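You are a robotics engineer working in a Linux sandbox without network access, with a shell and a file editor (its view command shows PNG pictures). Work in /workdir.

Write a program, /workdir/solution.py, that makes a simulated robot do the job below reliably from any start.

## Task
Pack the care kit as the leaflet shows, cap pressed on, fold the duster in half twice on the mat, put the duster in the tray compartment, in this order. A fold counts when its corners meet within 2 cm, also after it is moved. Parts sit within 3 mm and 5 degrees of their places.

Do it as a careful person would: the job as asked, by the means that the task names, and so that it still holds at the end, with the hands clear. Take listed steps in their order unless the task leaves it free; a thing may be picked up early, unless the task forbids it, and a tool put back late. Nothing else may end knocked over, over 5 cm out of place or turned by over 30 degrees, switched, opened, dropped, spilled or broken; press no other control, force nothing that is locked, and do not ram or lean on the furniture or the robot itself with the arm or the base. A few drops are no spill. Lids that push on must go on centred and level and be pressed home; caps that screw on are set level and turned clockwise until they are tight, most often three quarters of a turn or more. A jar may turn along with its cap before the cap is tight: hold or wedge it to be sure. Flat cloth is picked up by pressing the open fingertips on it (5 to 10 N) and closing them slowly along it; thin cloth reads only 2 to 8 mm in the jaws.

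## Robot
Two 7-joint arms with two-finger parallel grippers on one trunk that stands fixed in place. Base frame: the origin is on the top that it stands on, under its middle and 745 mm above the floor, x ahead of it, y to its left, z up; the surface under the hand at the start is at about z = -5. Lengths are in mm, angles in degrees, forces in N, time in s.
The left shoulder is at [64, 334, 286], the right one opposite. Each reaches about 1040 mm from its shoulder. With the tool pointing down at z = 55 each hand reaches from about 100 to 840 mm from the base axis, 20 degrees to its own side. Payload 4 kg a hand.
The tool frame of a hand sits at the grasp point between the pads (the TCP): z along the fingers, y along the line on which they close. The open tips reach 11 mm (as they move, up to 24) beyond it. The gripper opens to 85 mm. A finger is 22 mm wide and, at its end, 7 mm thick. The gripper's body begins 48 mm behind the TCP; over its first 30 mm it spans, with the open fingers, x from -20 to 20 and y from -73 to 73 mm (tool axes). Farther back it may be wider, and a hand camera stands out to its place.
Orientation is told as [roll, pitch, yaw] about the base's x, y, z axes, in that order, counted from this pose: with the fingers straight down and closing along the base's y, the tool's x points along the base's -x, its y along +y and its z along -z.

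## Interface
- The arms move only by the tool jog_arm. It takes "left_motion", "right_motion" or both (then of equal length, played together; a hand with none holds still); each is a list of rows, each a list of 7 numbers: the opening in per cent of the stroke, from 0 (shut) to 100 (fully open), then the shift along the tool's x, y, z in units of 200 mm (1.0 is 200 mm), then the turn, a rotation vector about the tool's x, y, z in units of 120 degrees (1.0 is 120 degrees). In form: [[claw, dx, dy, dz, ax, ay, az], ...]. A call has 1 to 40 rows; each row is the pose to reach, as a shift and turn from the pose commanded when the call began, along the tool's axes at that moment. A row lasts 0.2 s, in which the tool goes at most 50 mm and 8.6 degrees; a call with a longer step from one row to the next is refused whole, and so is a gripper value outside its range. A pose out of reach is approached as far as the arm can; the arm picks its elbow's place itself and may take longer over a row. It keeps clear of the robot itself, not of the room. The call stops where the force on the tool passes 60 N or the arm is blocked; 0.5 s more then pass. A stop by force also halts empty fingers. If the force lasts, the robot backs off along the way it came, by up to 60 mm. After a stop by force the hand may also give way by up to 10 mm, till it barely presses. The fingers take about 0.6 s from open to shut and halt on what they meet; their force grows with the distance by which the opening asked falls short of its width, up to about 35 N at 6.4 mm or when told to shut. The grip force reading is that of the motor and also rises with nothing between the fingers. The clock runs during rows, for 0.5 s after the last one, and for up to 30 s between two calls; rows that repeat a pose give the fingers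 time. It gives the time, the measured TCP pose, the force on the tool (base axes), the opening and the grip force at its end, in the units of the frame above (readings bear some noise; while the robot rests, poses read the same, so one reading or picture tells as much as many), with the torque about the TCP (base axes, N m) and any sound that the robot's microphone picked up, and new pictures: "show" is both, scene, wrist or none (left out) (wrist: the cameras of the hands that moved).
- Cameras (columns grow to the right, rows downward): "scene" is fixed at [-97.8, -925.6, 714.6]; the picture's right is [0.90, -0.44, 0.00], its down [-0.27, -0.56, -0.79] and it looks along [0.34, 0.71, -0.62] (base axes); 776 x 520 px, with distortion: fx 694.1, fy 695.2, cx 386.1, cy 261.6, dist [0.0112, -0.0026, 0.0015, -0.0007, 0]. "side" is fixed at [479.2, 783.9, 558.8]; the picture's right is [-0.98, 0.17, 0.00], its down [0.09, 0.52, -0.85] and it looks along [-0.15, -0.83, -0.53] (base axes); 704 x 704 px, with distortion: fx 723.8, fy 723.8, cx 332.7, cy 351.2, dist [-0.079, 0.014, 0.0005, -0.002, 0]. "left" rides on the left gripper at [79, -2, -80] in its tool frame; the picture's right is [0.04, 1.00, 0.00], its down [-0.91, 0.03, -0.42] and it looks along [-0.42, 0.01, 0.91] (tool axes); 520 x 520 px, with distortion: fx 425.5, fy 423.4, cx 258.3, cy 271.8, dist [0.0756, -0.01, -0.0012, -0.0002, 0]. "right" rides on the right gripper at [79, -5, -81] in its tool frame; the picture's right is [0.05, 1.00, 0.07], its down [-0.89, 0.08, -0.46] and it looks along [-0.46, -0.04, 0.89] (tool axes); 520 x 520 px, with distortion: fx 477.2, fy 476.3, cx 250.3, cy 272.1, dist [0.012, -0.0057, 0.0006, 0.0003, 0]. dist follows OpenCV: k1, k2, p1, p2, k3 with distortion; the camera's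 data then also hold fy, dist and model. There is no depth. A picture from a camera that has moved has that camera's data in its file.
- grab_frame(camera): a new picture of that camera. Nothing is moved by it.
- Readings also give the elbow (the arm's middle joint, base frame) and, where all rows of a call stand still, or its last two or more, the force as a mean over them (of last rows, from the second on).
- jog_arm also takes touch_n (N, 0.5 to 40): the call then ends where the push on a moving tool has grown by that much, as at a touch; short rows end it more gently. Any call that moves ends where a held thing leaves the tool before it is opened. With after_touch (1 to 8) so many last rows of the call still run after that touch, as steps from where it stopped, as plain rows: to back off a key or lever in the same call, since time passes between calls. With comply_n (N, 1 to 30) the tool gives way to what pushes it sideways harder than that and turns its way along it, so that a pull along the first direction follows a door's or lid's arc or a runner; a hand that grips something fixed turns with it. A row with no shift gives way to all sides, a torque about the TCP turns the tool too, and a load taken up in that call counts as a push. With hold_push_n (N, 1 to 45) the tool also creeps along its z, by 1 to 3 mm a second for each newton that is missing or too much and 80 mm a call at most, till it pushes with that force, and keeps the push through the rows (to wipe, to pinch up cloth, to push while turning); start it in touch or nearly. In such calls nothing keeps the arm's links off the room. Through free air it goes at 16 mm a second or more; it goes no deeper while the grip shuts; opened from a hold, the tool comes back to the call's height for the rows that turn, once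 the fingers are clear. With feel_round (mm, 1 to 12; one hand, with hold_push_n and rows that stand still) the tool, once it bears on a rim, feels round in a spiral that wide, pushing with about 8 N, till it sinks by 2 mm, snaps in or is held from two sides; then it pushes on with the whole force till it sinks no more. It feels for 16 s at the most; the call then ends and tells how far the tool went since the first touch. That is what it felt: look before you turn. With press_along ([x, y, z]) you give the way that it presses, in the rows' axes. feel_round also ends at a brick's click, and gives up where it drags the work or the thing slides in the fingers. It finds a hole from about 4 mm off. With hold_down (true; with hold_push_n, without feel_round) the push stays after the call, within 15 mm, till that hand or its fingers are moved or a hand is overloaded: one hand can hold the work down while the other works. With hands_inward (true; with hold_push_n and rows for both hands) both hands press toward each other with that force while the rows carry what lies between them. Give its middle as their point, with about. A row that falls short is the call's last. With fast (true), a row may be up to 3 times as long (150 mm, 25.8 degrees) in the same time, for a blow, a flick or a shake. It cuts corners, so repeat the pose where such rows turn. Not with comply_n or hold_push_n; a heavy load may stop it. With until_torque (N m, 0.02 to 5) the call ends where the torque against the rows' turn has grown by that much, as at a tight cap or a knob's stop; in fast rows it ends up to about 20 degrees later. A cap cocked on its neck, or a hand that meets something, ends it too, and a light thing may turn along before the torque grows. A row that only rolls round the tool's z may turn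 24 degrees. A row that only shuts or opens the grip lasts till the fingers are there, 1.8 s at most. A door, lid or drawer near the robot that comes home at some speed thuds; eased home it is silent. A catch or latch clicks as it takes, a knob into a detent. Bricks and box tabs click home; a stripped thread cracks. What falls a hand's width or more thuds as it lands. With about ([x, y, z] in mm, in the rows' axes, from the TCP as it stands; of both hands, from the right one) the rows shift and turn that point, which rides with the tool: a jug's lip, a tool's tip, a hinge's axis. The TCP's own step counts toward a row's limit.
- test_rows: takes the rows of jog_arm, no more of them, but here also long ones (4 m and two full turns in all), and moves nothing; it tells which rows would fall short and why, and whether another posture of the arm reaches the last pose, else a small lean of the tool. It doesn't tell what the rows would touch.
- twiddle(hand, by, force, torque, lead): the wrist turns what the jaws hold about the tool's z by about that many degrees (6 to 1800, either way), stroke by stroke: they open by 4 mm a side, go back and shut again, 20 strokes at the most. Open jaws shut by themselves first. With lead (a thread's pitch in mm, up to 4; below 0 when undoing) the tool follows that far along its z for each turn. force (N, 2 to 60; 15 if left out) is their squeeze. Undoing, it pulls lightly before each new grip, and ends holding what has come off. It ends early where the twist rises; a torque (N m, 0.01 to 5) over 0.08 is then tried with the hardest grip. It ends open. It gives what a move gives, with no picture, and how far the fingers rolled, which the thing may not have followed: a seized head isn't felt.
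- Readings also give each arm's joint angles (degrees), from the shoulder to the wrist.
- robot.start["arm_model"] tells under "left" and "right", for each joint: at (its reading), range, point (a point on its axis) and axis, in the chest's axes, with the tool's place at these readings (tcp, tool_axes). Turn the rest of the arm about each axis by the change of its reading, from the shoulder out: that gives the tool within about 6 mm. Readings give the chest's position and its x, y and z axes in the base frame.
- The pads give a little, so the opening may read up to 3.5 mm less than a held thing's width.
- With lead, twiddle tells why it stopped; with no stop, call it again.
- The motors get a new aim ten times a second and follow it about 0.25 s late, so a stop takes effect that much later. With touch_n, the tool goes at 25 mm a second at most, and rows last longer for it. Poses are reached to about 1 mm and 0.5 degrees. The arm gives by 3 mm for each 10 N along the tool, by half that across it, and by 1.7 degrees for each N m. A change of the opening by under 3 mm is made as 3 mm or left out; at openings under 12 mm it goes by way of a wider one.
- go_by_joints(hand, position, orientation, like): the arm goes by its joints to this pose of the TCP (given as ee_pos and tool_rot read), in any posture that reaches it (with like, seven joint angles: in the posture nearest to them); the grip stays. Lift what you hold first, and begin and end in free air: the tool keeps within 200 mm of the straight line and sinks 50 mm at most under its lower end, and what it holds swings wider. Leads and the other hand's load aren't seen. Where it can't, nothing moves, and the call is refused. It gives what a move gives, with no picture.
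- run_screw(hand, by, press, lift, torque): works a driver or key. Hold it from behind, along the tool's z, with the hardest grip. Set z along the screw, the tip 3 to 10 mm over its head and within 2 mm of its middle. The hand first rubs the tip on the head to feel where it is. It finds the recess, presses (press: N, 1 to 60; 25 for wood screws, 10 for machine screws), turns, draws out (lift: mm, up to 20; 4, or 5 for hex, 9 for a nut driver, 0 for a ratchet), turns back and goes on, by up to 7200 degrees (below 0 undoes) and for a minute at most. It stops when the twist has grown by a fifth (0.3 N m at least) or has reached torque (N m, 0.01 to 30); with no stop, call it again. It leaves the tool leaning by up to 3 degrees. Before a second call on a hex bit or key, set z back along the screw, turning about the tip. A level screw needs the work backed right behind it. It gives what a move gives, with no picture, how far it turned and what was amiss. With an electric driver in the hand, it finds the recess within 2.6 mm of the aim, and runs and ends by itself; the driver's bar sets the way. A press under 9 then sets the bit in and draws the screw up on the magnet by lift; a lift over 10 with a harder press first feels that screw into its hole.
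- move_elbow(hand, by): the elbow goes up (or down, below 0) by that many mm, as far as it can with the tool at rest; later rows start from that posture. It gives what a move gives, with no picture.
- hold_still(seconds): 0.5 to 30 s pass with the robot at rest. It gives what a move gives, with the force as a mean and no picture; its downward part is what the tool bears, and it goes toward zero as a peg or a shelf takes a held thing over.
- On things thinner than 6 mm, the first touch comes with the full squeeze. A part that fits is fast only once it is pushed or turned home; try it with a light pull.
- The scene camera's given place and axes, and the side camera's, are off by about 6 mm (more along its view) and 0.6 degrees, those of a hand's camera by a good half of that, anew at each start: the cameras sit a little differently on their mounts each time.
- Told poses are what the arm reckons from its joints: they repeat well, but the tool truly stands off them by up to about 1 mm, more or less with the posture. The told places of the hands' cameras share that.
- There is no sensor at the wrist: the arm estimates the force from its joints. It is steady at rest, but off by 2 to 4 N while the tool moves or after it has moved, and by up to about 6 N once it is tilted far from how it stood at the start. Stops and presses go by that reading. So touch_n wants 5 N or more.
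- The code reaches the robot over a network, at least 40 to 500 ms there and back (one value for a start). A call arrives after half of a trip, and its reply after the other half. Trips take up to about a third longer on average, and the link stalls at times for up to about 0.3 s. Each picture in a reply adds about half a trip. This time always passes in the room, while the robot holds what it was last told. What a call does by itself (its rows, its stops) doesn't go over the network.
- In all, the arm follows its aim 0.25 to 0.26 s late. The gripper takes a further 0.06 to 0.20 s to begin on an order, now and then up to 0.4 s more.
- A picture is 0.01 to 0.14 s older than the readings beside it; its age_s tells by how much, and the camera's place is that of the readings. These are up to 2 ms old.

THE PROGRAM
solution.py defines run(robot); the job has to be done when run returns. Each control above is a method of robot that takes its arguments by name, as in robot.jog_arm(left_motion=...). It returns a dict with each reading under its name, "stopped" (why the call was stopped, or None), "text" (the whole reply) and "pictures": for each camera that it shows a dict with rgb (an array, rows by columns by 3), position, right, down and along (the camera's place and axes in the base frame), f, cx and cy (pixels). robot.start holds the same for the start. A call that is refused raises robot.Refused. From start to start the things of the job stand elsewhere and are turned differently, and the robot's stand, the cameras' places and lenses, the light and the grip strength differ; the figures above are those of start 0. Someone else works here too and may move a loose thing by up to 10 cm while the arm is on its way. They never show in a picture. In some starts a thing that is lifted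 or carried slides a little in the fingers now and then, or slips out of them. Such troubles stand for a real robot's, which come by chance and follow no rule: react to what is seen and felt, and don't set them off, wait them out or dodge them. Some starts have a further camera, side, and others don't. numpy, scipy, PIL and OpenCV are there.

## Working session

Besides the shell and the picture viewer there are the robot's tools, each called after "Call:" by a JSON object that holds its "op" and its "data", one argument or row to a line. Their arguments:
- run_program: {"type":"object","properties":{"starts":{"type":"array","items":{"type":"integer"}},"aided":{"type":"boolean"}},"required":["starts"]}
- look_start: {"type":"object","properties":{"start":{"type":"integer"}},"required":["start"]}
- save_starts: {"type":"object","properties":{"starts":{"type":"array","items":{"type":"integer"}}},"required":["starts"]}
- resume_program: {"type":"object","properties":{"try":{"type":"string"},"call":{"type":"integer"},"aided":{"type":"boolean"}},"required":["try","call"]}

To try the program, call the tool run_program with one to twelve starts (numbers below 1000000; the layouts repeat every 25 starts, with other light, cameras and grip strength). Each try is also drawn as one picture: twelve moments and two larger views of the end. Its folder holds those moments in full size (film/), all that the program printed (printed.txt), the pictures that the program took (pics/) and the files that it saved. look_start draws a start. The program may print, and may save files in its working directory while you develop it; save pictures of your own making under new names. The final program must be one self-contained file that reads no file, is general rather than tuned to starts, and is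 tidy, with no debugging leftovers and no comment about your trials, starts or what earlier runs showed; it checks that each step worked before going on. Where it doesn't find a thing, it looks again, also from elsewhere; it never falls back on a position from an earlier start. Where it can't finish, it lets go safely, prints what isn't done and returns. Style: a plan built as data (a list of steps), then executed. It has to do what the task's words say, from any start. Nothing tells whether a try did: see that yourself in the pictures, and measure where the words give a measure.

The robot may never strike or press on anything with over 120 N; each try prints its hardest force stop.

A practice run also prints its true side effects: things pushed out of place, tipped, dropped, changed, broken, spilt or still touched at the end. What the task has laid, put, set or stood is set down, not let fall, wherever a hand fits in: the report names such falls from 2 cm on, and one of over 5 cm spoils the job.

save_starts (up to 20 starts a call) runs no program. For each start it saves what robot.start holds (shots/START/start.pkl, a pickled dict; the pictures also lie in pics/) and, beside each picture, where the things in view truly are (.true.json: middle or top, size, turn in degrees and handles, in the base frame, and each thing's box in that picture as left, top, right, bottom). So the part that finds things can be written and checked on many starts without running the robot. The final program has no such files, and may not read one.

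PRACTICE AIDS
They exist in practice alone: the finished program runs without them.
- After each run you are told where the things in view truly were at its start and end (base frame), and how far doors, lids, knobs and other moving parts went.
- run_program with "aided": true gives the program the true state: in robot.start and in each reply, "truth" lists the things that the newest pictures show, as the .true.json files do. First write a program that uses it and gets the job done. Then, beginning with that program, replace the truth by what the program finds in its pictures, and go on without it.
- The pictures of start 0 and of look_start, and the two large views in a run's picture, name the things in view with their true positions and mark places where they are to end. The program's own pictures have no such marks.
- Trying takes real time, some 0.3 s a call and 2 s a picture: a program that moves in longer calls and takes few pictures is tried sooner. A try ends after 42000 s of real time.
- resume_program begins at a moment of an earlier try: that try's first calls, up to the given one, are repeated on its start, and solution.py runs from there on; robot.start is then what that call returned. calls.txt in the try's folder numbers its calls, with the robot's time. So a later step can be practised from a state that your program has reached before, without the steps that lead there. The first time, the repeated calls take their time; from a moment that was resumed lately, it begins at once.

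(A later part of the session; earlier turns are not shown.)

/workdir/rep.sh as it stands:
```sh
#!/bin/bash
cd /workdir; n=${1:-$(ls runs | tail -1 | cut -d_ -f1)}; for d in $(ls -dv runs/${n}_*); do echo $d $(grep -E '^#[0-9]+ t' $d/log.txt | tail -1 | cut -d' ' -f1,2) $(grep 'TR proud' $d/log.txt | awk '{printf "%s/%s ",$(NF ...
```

Call:
{"op": "run_program", "data": {
  "starts": [419,420,421,422,423,424,425,426,427,428],
  "aided": true
}}

```text
start 419: the program ran to its end; ended at 235 s after 109 calls; force stops 0; side effects: none; picture: runs/121_start419/film.png
truly, at the start (base frame, mm): small wax tin middle [415.0, -424.0, 5.0], turned 115.0 degrees; cork block middle [595.0, -327.0, 8.0], turned -140.0 degrees; oil bottle middle [173.0, -186.0, 33.0], turned -149.0 degrees; wax brush middle [275.0, -368.0, 40.0], turned -87.0 degrees; beech wax stick middle [425.0, -359.0, 25.0], turned -87.0 degrees; walnut wax stick middle [325.0, -365.0, 25.0], turned -87.0 degrees; white wax stick middle [375.0, -362.0, 25.0], turned -87.0 degrees; bottle cap middle [131.0, -292.0, 0.0], turned 50.0 degrees; duster middle [356.0, 206.0, -4.0], its own corners [[195.0, 313.0, -5.0], [244.0, 47.0, -5.0], [517.0, 96.0, -5.0], [469.0, 363.0, -5.0]], 99% lying open; mat top [366.0, 188.0, -6.0], turned -87.0 degrees; tray compartment top [460.0, -106.0, -3.0], turned -86.0 degrees; leaflet middle [669.0, -17.0, 124.0], turned -87.0 degrees; wooden tray middle [390.0, -112.0, 6.0], turned -86.0 degrees
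truly, at the end (base frame, mm): small wax tin middle [415.0, -424.0, 5.0], turned 115.0 degrees; cork block middle [595.0, -327.0, 8.0], turned -140.0 degrees; oil bottle middle [173.0, -186.0, 33.0], turned -149.0 degrees; wax brush middle [275.0, -368.0, 40.0], turned -87.0 degrees; beech wax stick middle [425.0, -359.0, 25.0], turned -87.0 degrees; walnut wax stick middle [325.0, -365.0, 25.0], turned -87.0 degrees; white wax stick middle [375.0, -362.0, 25.0], turned -87.0 degrees; bottle cap middle [131.0, -292.0, 0.0], turned 50.0 degrees; duster middle [462.0, -99.0, 0.0], its own corners [[394.0, -35.0, -1.0], [393.0, -33.0, 0.0], [393.0, -34.0, 1.0], [399.0, -42.0, -2.0]], 27% lying open; mat top [366.0, 188.0, -6.0], turned -87.0 degrees; tray compartment top [460.0, -106.0, -3.0], turned -86.0 degrees; wooden tray middle [390.0, -112.0, 6.0], turned -86.0 degrees; leaflet middle [669.0, -17.0, 124.0], turned -87.0 degrees

start 420: the program ran to its end; ended at 293 s after 109 calls; force stops 0; side effects: none; picture: runs/121_start420/film.png
truly, at the start (base frame, mm): small wax tin middle [272.0, -472.0, 4.0], turned -143.0 degrees; cork block middle [405.0, -263.0, 7.0], turned -45.0 degrees; oil bottle middle [399.0, -445.0, 32.0], turned -25.0 degrees; wax brush middle [376.0, -353.0, 39.0], turned -84.0 degrees; beech wax stick middle [425.0, -348.0, 24.0], turned -84.0 degrees; walnut wax stick middle [326.0, -358.0, 24.0], turned -84.0 degrees; white wax stick middle [276.0, -363.0, 24.0], turned -84.0 degrees; bottle cap middle [543.0, -299.0, -1.0], turned -84.0 degrees; duster middle [355.0, 232.0, -5.0], its own corners [[191.0, 334.0, -6.0], [248.0, 70.0, -6.0], [520.0, 128.0, -6.0], [463.0, 393.0, -6.0]], 99% lying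 open; mat top [347.0, 197.0, -7.0], turned -84.0 degrees; tray compartment top [452.0, -106.0, -4.0], turned -79.0 degrees; leaflet middle [659.0, 22.0, 123.0], turned -84.0 degrees; wooden tray middle [383.0, -119.0, 5.0], turned -79.0 degrees
truly, at the end (base frame, mm): small wax tin middle [272.0, -472.0, 4.0], turned -143.0 degrees; cork block middle [405.0, -263.0, 7.0], turned -45.0 degrees; oil bottle middle [399.0, -445.0, 32.0], turned -25.0 degrees; wax brush middle [376.0, -353.0, 39.0], turned -84.0 degrees; beech wax stick middle [425.0, -348.0, 24.0], turned -84.0 degrees; walnut wax stick middle [326.0, -358.0, 24.0], turned -84.0 degrees; white wax stick middle [276.0, -363.0, 24.0], turned -84.0 degrees; bottle cap middle [543.0, -299.0, -1.0], turned -84.0 degrees; duster middle [450.0, -108.0, -1.0], its own corners [[375.0, -54.0, -2.0], [375.0, -53.0, -1.0], [373.0, -56.0, -1.0], [375.0, -59.0, -3.0]], 26% lying open; mat top [347.0, 197.0, -7.0], turned -84.0 degrees; tray compartment top [452.0, -106.0, -4.0], turned -79.0 degrees; wooden tray middle [383.0, -119.0, 5.0], turned -79.0 degrees; leaflet middle [659.0, 22.0, 123.0], turned -84.0 degrees

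start 421: the program ran to its end; ended at 254 s after 111 calls; force stops 0; side effects: none; picture: runs/121_start421/film.png
truly, at the start (base frame, mm): small wax tin middle [402.0, -576.0, 9.0], turned -110.0 degrees; cork block middle [722.0, -370.0, 12.0], turned -97.0 degrees; oil bottle middle [710.0, -221.0, 37.0], turned -122.0 degrees; wax brush middle [594.0, -456.0, 44.0], turned -45.0 degrees; beech wax stick middle [664.0, -385.0, 29.0], turned -45.0 degrees; walnut wax stick middle [629.0, -420.0, 29.0], turned -45.0 degrees; white wax stick middle [559.0, -492.0, 29.0], turned -45.0 degrees; bottle cap middle [683.0, -489.0, 3.0], turned -124.0 degrees; duster middle [285.0, -27.0, -1.0], its own corners [[93.0, -50.0, -2.0], [303.0, -220.0, -2.0], [478.0, -5.0, -2.0], [267.0, 166.0, -2.0]], 100% lying open; mat top [254.0, -17.0, -2.0], turned -45.0 degrees; tray compartment top [520.0, -190.0, 1.0], turned -45.0 degrees; leaflet middle [599.0, 54.0, 128.0], turned -44.0 degrees; wooden tray middle [470.0, -239.0, 10.0], turned -45.0 degrees
truly, at the end (base frame, mm): small wax tin middle [402.0, -576.0, 9.0], turned -110.0 degrees; cork block middle [722.0, -370.0, 12.0], turned -97.0 degrees; oil bottle middle [710.0, -221.0, 37.0], turned -122.0 degrees; wax brush middle [594.0, -456.0, 44.0], turned -45.0 degrees; beech wax stick middle [664.0, -385.0, 29.0], turned -45.0 degrees; walnut wax stick middle [629.0, -420.0, 29.0], turned -45.0 degrees; white wax stick middle [559.0, -492.0, 29.0], turned -45.0 degrees; bottle cap middle [683.0, -489.0, 3.0], turned -124.0 degrees; duster middle [514.0, -189.0, 4.0], its own corners [[420.0, -184.0, 2.0], [420.0, -183.0, 3.0], [421.0, -184.0, 4.0], [426.0, -192.0, 1.0]],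 27% lying open; mat top [254.0, -17.0, -2.0], turned -45.0 degrees; tray compartment top [520.0, -190.0, 1.0], turned -45.0 degrees; wooden tray middle [470.0, -239.0, 10.0], turned -45.0 degrees; leaflet middle [599.0, 54.0, 128.0], turned -44.0 degrees

start 422: the program ran to its end; ended at 276 s after 109 calls; force stops 0; side effects: none; picture: runs/121_start422/film.png
truly, at the start (base frame, mm): small wax tin middle [257.0, -474.0, 6.0], turned 94.0 degrees; cork block middle [161.0, -447.0, 9.0], turned -70.0 degrees; oil bottle middle [505.0, -412.0, 34.0], turned -172.0 degrees; wax brush middle [408.0, -394.0, 41.0], turned -84.0 degrees; beech wax stick middle [308.0, -405.0, 26.0], turned -84.0 degrees; walnut wax stick middle [358.0, -400.0, 26.0], turned -84.0 degrees; white wax stick middle [258.0, -411.0, 26.0], turned -84.0 degrees; bottle cap middle [509.0, -340.0, 1.0], turned 48.0 degrees; duster middle [331.0, 184.0, -4.0], its own corners [[165.0, 284.0, -4.0], [226.0, 20.0, -4.0], [496.0, 82.0, -4.0], [436.0, 346.0, -4.0]], 99% lying open; mat top [322.0, 150.0, -5.0], turned -84.0 degrees; tray compartment top [426.0, -149.0, -2.0], turned -79.0 degrees; wooden tray middle [357.0, -163.0, 7.0], turned -79.0 degrees; leaflet middle [637.0, -22.0, 125.0], turned -84.0 degrees
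truly, at the end (base frame, mm): small wax tin middle [257.0, -474.0, 6.0], turned 94.0 degrees; cork block middle [161.0, -447.0, 9.0], turned -70.0 degrees; oil bottle middle [505.0, -412.0, 34.0], turned -172.0 degrees; wax brush middle [408.0, -394.0, 41.0], turned -84.0 degrees; beech wax stick middle [308.0, -405.0, 26.0], turned -84.0 degrees; walnut wax stick middle [358.0, -400.0, 26.0], turned -84.0 degrees; white wax stick middle [258.0, -411.0, 26.0], turned -84.0 degrees; bottle cap middle [509.0, -340.0, 1.0], turned 48.0 degrees; duster middle [427.0, -143.0, 1.0], its own corners [[353.0, -87.0, 0.0], [351.0, -85.0, 1.0], [351.0, -86.0, 2.0], [358.0, -94.0, -1.0]], 26% lying open; mat top [322.0, 150.0, -5.0], turned -84.0 degrees; tray compartment top [426.0, -149.0, -2.0], turned -79.0 degrees; wooden tray middle [357.0, -163.0, 7.0], turned -79.0 degrees; leaflet middle [637.0, -22.0, 125.0], turned -84.0 degrees

start 423: the program ran to its end; ended at 252 s after 109 calls; force stops 0; side effects: none; picture: runs/121_start423/film.png
truly, at the start (base frame, mm): small wax tin middle [323.0, -269.0, 5.0], turned -74.0 degrees; cork block middle [478.0, -354.0, 8.0], turned -57.0 degrees; oil bottle middle [193.0, -392.0, 33.0], turned -46.0 degrees; wax brush middle [233.0, -327.0, 40.0], turned -94.0 degrees; beech wax stick middle [283.0, -330.0, 25.0], turned -94.0 degrees; walnut wax stick middle [183.0, -324.0, 25.0], turned -94.0 degrees; white wax stick middle [333.0, -334.0, 25.0], turned -94.0 degrees; bottle cap middle [95.0, -235.0, -1.0], turned -36.0 degrees; duster middle [355.0, 242.0, -5.0], its own corners [[211.0, 371.0, -6.0], [222.0, 101.0, -6.0], [499.0, 111.0, -6.0], [489.0, 382.0, -6.0]], 99% lying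 open; mat top [343.0, 217.0, -6.0], turned -94.0 degrees; tray compartment top [394.0, -112.0, -3.0], turned -88.0 degrees; leaflet middle [623.0, -7.0, 123.0], turned -94.0 degrees; wooden tray middle [324.0, -115.0, 6.0], turned -88.0 degrees
truly, at the end (base frame, mm): small wax tin middle [323.0, -269.0, 5.0], turned -74.0 degrees; cork block middle [478.0, -354.0, 8.0], turned -57.0 degrees; oil bottle middle [193.0, -392.0, 33.0], turned -46.0 degrees; wax brush middle [233.0, -327.0, 40.0], turned -94.0 degrees; beech wax stick middle [283.0, -330.0, 25.0], turned -94.0 degrees; walnut wax stick middle [183.0, -324.0, 25.0], turned -94.0 degrees; white wax stick middle [333.0, -334.0, 25.0], turned -94.0 degrees; bottle cap middle [95.0, -235.0, -1.0], turned -36.0 degrees; duster middle [395.0, -106.0, 0.0], its own corners [[331.0, -41.0, -2.0], [329.0, -37.0, -1.0], [331.0, -38.0, 0.0], [332.0, -48.0, -3.0]], 27% lying open; mat top [343.0, 217.0, -6.0], turned -94.0 degrees; tray compartment top [394.0, -112.0, -3.0], turned -88.0 degrees; wooden tray middle [324.0, -115.0, 6.0], turned -88.0 degrees; leaflet middle [623.0, -7.0, 123.0], turned -94.0 degrees

start 424: the program ran to its end; ended at 248 s after 109 calls; force stops 0; side effects: none; picture: runs/121_start424/film.png
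truly, at the start (base frame, mm): small wax tin middle [454.0, -326.0, 6.0], turned -38.0 degrees; cork block middle [390.0, -493.0, 9.0], turned -175.0 degrees; oil bottle middle [381.0, -287.0, 34.0], turned 4.0 degrees; wax brush middle [269.0, -361.0, 41.0], turned -93.0 degrees; beech wax stick middle [319.0, -363.0, 26.0], turned -93.0 degrees; walnut wax stick middle [219.0, -358.0, 26.0], turned -93.0 degrees; white wax stick middle [369.0, -366.0, 26.0], turned -93.0 degrees; bottle cap middle [3.0, -241.0, 0.0], turned 21.0 degrees; duster middle [369.0, 156.0, -4.0], its own corners [[217.0, 274.0, -5.0], [245.0, 6.0, -5.0], [522.0, 35.0, -5.0], [493.0, 305.0, -5.0]], 99% lying open; mat top [371.0, 185.0, -5.0], turned -93.0 degrees; tray compartment top [433.0, -139.0, -2.0], turned -91.0 degrees; leaflet middle [655.0, -35.0, 124.0], turned -93.0 degrees; wooden tray middle [363.0, -137.0, 7.0], turned -91.0 degrees
truly, at the end (base frame, mm): small wax tin middle [454.0, -326.0, 6.0], turned -38.0 degrees; cork block middle [390.0, -493.0, 9.0], turned -175.0 degrees; oil bottle middle [381.0, -287.0, 34.0], turned 4.0 degrees; wax brush middle [269.0, -361.0, 41.0], turned -93.0 degrees; beech wax stick middle [319.0, -363.0, 26.0], turned -93.0 degrees; walnut wax stick middle [219.0, -358.0, 26.0], turned -93.0 degrees; white wax stick middle [369.0, -366.0, 26.0], turned -93.0 degrees; duster middle [431.0, -136.0, 1.0], its own corners [[367.0, -70.0, -1.0], [369.0, -67.0, 0.0], [369.0, -67.0, 1.0], [367.0, -74.0, -2.0]], 27% lying open; mat top [371.0, 185.0, -5.0], turned -93.0 degrees; tray compartment top [433.0, -139.0, -2.0], turned -91.0 degrees; wooden tray middle [363.0, -137.0, 7.0], turned -91.0 degrees; leaflet middle [655.0, -35.0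, 124.0], turned -93.0 degrees

start 425: the program ran to its end; ended at 258 s after 109 calls; force stops 0; side effects: none; picture: runs/121_start425/film.png
truly, at the start (base frame, mm): small wax tin middle [188.0, -312.0, 9.0], turned 12.0 degrees; cork block middle [263.0, -353.0, 12.0], turned -151.0 degrees; oil bottle middle [489.0, -401.0, 37.0], turned 14.0 degrees; wax brush middle [296.0, -426.0, 44.0], turned -85.0 degrees; beech wax stick middle [396.0, -418.0, 29.0], turned -85.0 degrees; walnut wax stick middle [446.0, -413.0, 29.0], turned -85.0 degrees; white wax stick middle [346.0, -422.0, 29.0], turned -85.0 degrees; bottle cap middle [341.0, -558.0, 4.0], turned 50.0 degrees; duster middle [384.0, 146.0, 0.0], its own corners [[222.0, 251.0, -1.0], [274.0, -15.0, -1.0], [547.0, 39.0, -1.0], [495.0, 305.0, -1.0]], 99% lying open; mat top [373.0, 133.0, -2.0], turned -85.0 degrees; tray compartment top [469.0, -161.0, 1.0], turned -82.0 degrees; leaflet middle [680.0, -34.0, 128.0], turned -85.0 degrees; wooden tray middle [400.0, -171.0, 10.0], turned -82.0 degrees
truly, at the end (base frame, mm): small wax tin middle [188.0, -312.0, 9.0], turned 12.0 degrees; cork block middle [263.0, -353.0, 12.0], turned -151.0 degrees; oil bottle middle [489.0, -401.0, 37.0], turned 14.0 degrees; wax brush middle [296.0, -426.0, 44.0], turned -85.0 degrees; beech wax stick middle [396.0, -418.0, 29.0], turned -85.0 degrees; walnut wax stick middle [446.0, -413.0, 29.0], turned -85.0 degrees; white wax stick middle [346.0, -422.0, 29.0], turned -85.0 degrees; bottle cap middle [341.0, -558.0, 4.0], turned 50.0 degrees; duster middle [471.0, -157.0, 5.0], its own corners [[400.0, -97.0, 3.0], [401.0, -94.0, 3.0], [399.0, -93.0, 4.0], [404.0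, -103.0, 2.0]], 26% lying open; mat top [373.0, 133.0, -2.0], turned -85.0 degrees; tray compartment top [469.0, -161.0, 1.0], turned -82.0 degrees; wooden tray middle [400.0, -171.0, 10.0], turned -82.0 degrees; leaflet middle [680.0, -34.0, 128.0], turned -85.0 degrees

start 426: the program ran to its end; ended at 256 s after 109 calls; force stops 0; side effects: none; picture: runs/121_start426/film.png
truly, at the start (base frame, mm): small wax tin middle [361.0, -411.0, 13.0], turned 154.0 degrees; cork block middle [204.0, -286.0, 16.0], turned -180.0 degrees; oil bottle middle [379.0, -287.0, 41.0], turned -136.0 degrees; wax brush middle [241.0, -361.0, 48.0], turned -92.0 degrees; beech wax stick middle [391.0, -367.0, 33.0], turned -92.0 degrees; walnut wax stick middle [341.0, -365.0, 33.0], turned -92.0 degrees; white wax stick middle [291.0, -363.0, 33.0], turned -92.0 degrees; bottle cap middle [134.0, -371.0, 8.0], turned -102.0 degrees; duster middle [373.0, 199.0, 3.0], its own corners [[229.0, 327.0, 3.0], [240.0, 57.0, 3.0], [518.0, 69.0, 3.0], [506.0, 340.0, 3.0]], 99% lying open; mat top [386.0, 184.0, 2.0], turned -92.0 degrees; tray compartment top [447.0, -146.0, 5.0], turned -93.0 degrees; leaflet middle [667.0, -22.0, 132.0], turned -92.0 degrees; wooden tray middle [377.0, -143.0, 14.0], turned -93.0 degrees
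truly, at the end (base frame, mm): small wax tin middle [361.0, -411.0, 13.0], turned 154.0 degrees; cork block middle [204.0, -286.0, 16.0], turned -180.0 degrees; oil bottle middle [379.0, -287.0, 41.0], turned -136.0 degrees; wax brush middle [241.0, -361.0, 48.0], turned -92.0 degrees; beech wax stick middle [391.0, -367.0, 33.0], turned -92.0 degrees; walnut wax stick middle [341.0, -365.0, 33.0], turned -92.0 degrees; white wax stick middle [291.0, -363.0, 33.0], turned -92.0 degrees; bottle cap middle [134.0, -371.0, 8.0], turned -102.0 degrees; duster middle [448.0, -140.0, 8.0], its own corners [[389.0, -71.0, 6.0], [390.0, -65.0, 7.0], [390.0, -65.0, 8.0], [387.0, -76.0, 6.0]], 26% lying open; mat top [386.0, 184.0, 2.0], turned -92.0 degrees; tray compartment top [447.0, -146.0, 5.0], turned -93.0 degrees; wooden tray middle [377.0, -143.0, 14.0], turned -93.0 degrees; leaflet middle [667.0, -22.0, 132.0], turned -92.0 degrees

start 427: the program ran to its end; ended at 255 s after 109 calls; force stops 0; side effects: none; picture: runs/121_start427/film.png
truly, at the start (base frame, mm): small wax tin middle [345.0, -414.0, 9.0], turned 54.0 degrees; cork block middle [473.0, -327.0, 12.0], turned -104.0 degrees; oil bottle middle [171.0, -362.0, 37.0], turned 139.0 degrees; wax brush middle [299.0, -345.0, 44.0], turned -90.0 degrees; beech wax stick middle [349.0, -345.0, 29.0], turned -90.0 degrees; walnut wax stick middle [249.0, -345.0, 29.0], turned -90.0 degrees; white wax stick middle [399.0, -345.0, 29.0], turned -90.0 degrees; bottle cap middle [255.0, -433.0, 4.0], turned -122.0 degrees; duster middle [385.0, 226.0, 0.0], its own corners [[237.0, 350.0, -1.0], [257.0, 80.0, -1.0], [534.0, 101.0, -1.0], [513.0, 371.0, -1.0]], 99% lying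 open; mat top [374.0, 205.0, -2.0], turned -90.0 degrees; tray compartment top [446.0, -110.0, 1.0], turned -92.0 degrees; leaflet middle [660.0, 20.0, 128.0], turned -91.0 degrees; wooden tray middle [376.0, -107.0, 10.0], turned -92.0 degrees
truly, at the end (base frame, mm): small wax tin middle [345.0, -414.0, 9.0], turned 54.0 degrees; cork block middle [473.0, -327.0, 12.0], turned -104.0 degrees; oil bottle middle [171.0, -362.0, 37.0], turned 139.0 degrees; wax brush middle [299.0, -345.0, 44.0], turned -90.0 degrees; beech wax stick middle [349.0, -345.0, 29.0], turned -90.0 degrees; walnut wax stick middle [249.0, -345.0, 29.0], turned -90.0 degrees; white wax stick middle [399.0, -345.0, 29.0], turned -90.0 degrees; bottle cap middle [255.0, -433.0, 4.0], turned -122.0 degrees; duster middle [444.0, -106.0, 4.0], its own corners [[382.0, -38.0, 3.0], [383.0, -34.0, 3.0], [382.0, -34.0, 4.0], [382.0, -44.0, 2.0]], 26% lying open; mat top [374.0, 205.0, -2.0], turned -90.0 degrees; tray compartment top [446.0, -110.0, 1.0], turned -92.0 degrees; wooden tray middle [376.0, -107.0, 10.0], turned -92.0 degrees; leaflet middle [660.0, 20.0, 128.0], turned -91.0 degrees

start 428: the program ran to its end; ended at 231 s after 109 calls; force stops 0; side effects: none; picture: runs/121_start428/film.png
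truly, at the start (base frame, mm): small wax tin middle [231.0, -447.0, 11.0], turned 121.0 degrees; cork block middle [536.0, -396.0, 14.0], turned 16.0 degrees; oil bottle middle [305.0, -275.0, 39.0], turned -171.0 degrees; wax brush middle [423.0, -360.0, 46.0], turned -83.0 degrees; beech wax stick middle [274.0, -377.0, 31.0], turned -83.0 degrees; walnut wax stick middle [373.0, -366.0, 31.0], turned -83.0 degrees; white wax stick middle [323.0, -371.0, 31.0], turned -83.0 degrees; bottle cap middle [156.0, -240.0, 6.0], turned 165.0 degrees; duster middle [333.0, 204.0, 1.0], its own corners [[160.0, 289.0, 1.0], [243.0, 32.0, 1.0], [507.0, 117.0, 1.0], [424.0, 375.0, 1.0]], 99% lying open; mat top [334.0, 184.0, 0.0], turned -83.0 degrees; tray compartment top [448.0, -114.0, 3.0], turned -80.0 degrees; leaflet middle [649.0, 14.0, 130.0], turned -83.0 degrees; wooden tray middle [379.0, -126.0, 12.0], turned -80.0 degrees
truly, at the end (base frame, mm): small wax tin middle [231.0, -447.0, 11.0], turned 121.0 degrees; cork block middle [536.0, -396.0, 14.0], turned 16.0 degrees; oil bottle middle [305.0, -275.0, 39.0], turned -171.0 degrees; wax brush middle [423.0, -360.0, 46.0], turned -83.0 degrees; beech wax stick middle [274.0, -377.0, 31.0], turned -83.0 degrees; walnut wax stick middle [373.0, -366.0, 31.0], turned -83.0 degrees; white wax stick middle [323.0, -371.0, 31.0], turned -83.0 degrees; bottle cap middle [156.0, -240.0, 6.0], turned 165.0 degrees; duster middle [445.0, -109.0, 6.0], its own corners [[370.0, -53.0, 5.0], [372.0, -51.0, 5.0], [372.0, -52.0, 6.0], [371.0, -61.0, 4.0]], 25% lying open; mat top [334.0, 184.0, 0.0], turned -83.0 degrees; tray compartment top [448.0, -114.0, 3.0], turned -80.0 degrees; wooden tray middle [379.0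, -126.0, 12.0], turned -80.0 degrees; leaflet middle [649.0, 14.0, 130.0], turned -83.0 degrees
```

```bash
cd /workdir && ./rep.sh 121 130 | grep -vE '^> (V|tray)'
```

```text
runs/121_start419 #108 t234.7
> uster  [[-141,136],[-141,-134],[136,-136],[138,135]] d [-7,17] s0.62 c1.00 f0.00
> pinch um0.67/75 (-113, 2.0) (113, 2.0)
>  once  [[0,0],[1,-270],[7,-270],[9,0]] d [-1,-1] s0.76 c1.00 f0.00
> scoop um0.83/104 2.3
> overlap 2.3 2.0 lean 10
> twice 10 [[-1,-2],[-1,1],[2,-6],[7,-3]] d [1,3] s0.69 c1.00 f0.00
> scoop um0.39/65 4.9
> twice 11 [[4,-3],[3,-1],[3,-2],[8,-10]] d [6,9] s0.58 c1.00 f0.00
runs/121_start420 #108 t292.3
> uster  [[-141,135],[-141,-135],[137,-135],[137,136]] d [14,33] s0.56 c1.00 f0.00
> pinch um0.71/59 (-113, 2.3) (113, 2.1)
>  once  [[-2,-1],[-1,-268],[5,-272],[-2,-3]] d [1,-1] s0.64 c1.00 f0.00
> scoop um0.73/104 2.3
> overlap 1.4 1.4 lean 15
> twice 5 [[0,0],[1,0],[3,-3],[-1,-3]] d [-1,-1] s0.80 c1.00 f0.00
> scoop um0.23/65 3.9
> twice 6 [[5,-1],[5,0],[2,-2],[4,-6]] d [-1,-3] s0.58 c1.00 f0.00
runs/121_start421 #110 t254.1
> uster  [[-142,137],[-141,-133],[136,-134],[135,138]] d [18,-31] s0.56 c1.00 f0.00
> pinch um0.70/66 (-113, 2.0) (113, 2.0)
>  once  [[-2,1],[0,-269],[2,-270],[-2,-1]] d [1,-1] s0.72 c1.00 f0.00
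> scoop um0.76/104 2.0
> overlap -3.6 0.2 lean 25
> twice 7 [[-2,2],[2,-2],[2,-3],[-1,0]] d [-1,-1] s0.59 c1.00 f0.00
> scoop um0.33/65 3.5
> twice 11 [[-2,1],[-2,2],[-2,1],[-3,-9]] d [4,5] s0.61 c1.00 f0.00
runs/121_start422 #108 t274.8
> uster  [[-140,137],[-141,-134],[136,-135],[138,136]] d [14,31] s0.56 c1.00 f0.00
> pinch um0.69/58 (-113, 1.9) (113, 1.9)
>  once  [[0,0],[-1,-268],[6,-270],[9,0]] d [0,-1] s0.71 c1.00 f0.00
> scoop um0.84/104 1.9
> overlap 2.3 2.4 lean 25
> twice 9 [[0,-1],[-1,0],[1,-5],[8,-1]] d [1,1] s0.70 c1.00 f0.00
> scoop um0.36/65 2.7
> twice 12 [[5,-4],[4,-1],[4,-2],[9,-11]] d [5,10] s0.50 c1.00 f0.00
runs/121_start423 #108 t251.7
> uster  [[-141,134],[-140,-136],[137,-136],[137,135]] d [12,26] s0.58 c1.00 f0.00
> pinch um0.66/58 (-113, 2.1) (113, 2.1)
>  once  [[-1,0],[1,-268],[8,-270],[3,-3]] d [1,-3] s0.67 c1.00 f0.00
> scoop um0.78/104 2.1
> overlap 3.4 2.4 lean 15
> twice 8 [[-2,-5],[-1,0],[4,-4],[1,-8]] d [2,5] s0.67 c1.00 f0.00
> scoop um0.36/66 4.7
> twice 12 [[4,-2],[2,2],[4,1],[5,-9]] d [5,7] s0.45 c1.00 f0.00
runs/121_start424 #108 t247.6
> uster  [[-140,135],[-140,-135],[138,-135],[138,136]] d [1,-30] s0.60 c1.00 f0.00
> pinch um0.71/57 (-113, 1.9) (113, 1.9)
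>  once  [[-1,0],[0,-266],[7,-272],[-1,-3]] d [-1,-2] s0.70 c1.00 f0.00
> scoop um0.80/104 1.9
> overlap 3.1 3.2 lean 15
> twice 6 [[0,0],[3,1],[4,-3],[0,-4]] d [-1,1] s0.80 c1.00 f0.00
> scoop um0.21/66 2.8
> twice 8 [[1,-3],[3,0],[3,0],[1,-7]] d [1,1] s0.59 c1.00 f0.00
runs/121_start425 #108 t258.0
> uster  [[-142,135],[-141,-136],[137,-135],[136,136]] d [15,11] s0.56 c1.00 f0.00
> pinch um0.70/56 (-113, 1.9) (113, 1.9)
>  once  [[-1,0],[1,-269],[3,-269],[7,-1]] d [0,-2] s0.65 c1.00 f0.00
> scoop um0.78/104 2.5
> overlap -2.5 0.1 lean 20
> twice 7 [[-1,0],[1,-1],[2,-4],[6,0]] d [1,0] s0.65 c1.00 f0.00
> scoop um0.36/65 2.8
> twice 11 [[-1,-7],[0,-4],[-2,-3],[2,-13]] d [10,12] s0.56 c1.00 f0.00
runs/121_start426 #108 t255.2
> uster  [[-141,135],[-142,-135],[137,-135],[137,136]] d [-11,14] s0.59 c1.00 f0.00
> pinch um0.72/60 (-113, 4.4) (113, 2.1)
>  once  [[-1,0],[0,-269],[2,-271],[-1,-2]] d [0,0] s0.71 c1.00 f0.00
> scoop um0.80/104 2.3
> overlap -2.1 0.9 lean 10
> twice 5 [[-1,0],[2,-1],[2,-3],[-1,-2]] d [0,0] s0.75 c1.00 f0.00
> scoop um0.76/65 3.2
> twice 12 [[2,-4],[2,2],[2,2],[0,-9]] d [5,7] s0.51 c1.00 f0.00
runs/121_start427 #108 t254.3
> uster  [[-141,138],[-141,-133],[137,-132],[136,139]] d [14,18] s0.55 c1.00 f0.00
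> pinch um0.70/64 (-113, 1.9) (113, 1.9)
>  once  [[-2,2],[1,-266],[5,-269],[-1,0]] d [1,-2] s0.68 c1.00 f0.00
> scoop um0.77/104 1.9
> overlap -2.5 0.0 lean 5
> twice 5 [[-1,2],[2,1],[3,0],[0,0]] d [-1,0] s0.80 c1.00 f0.00
> scoop um0.69/65 2.8
> twice 10 [[-1,-2],[0,2],[-1,2],[-1,-8]] d [3,3] s0.65 c1.00 f0.00
runs/121_start428 #108 t231.0
> uster  [[-141,136],[-140,-134],[137,-133],[136,138]] d [4,18] s0.59 c1.00 f0.00
> pinch um0.70/72 (-113, 2.1) (113, 2.1)
>  once  [[-2,1],[-1,-268],[3,-271],[0,-1]] d [2,-2] s0.69 c1.00 f0.00
> scoop um0.75/104 2.4
> overlap -4.1 0.0 lean 15
> twice 5 [[-1,1],[2,0],[2,-2],[1,-1]] d [-1,0] s0.77 c1.00 f0.00
> scoop um0.36/66 3.8
> twice 10 [[-1,0],[1,2],[1,1],[-1,-8]] d [3,6] s0.54 c1.00 f0.00
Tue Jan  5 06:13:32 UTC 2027
```

```bash
cd /workdir && cat src/[a-z]_*.py > solution.py; python3 lint.py x; cp -r src old/src_122; awk 'length>120' solution.py | head
```

```text
unused {'run', '__doc__'}
long []
```

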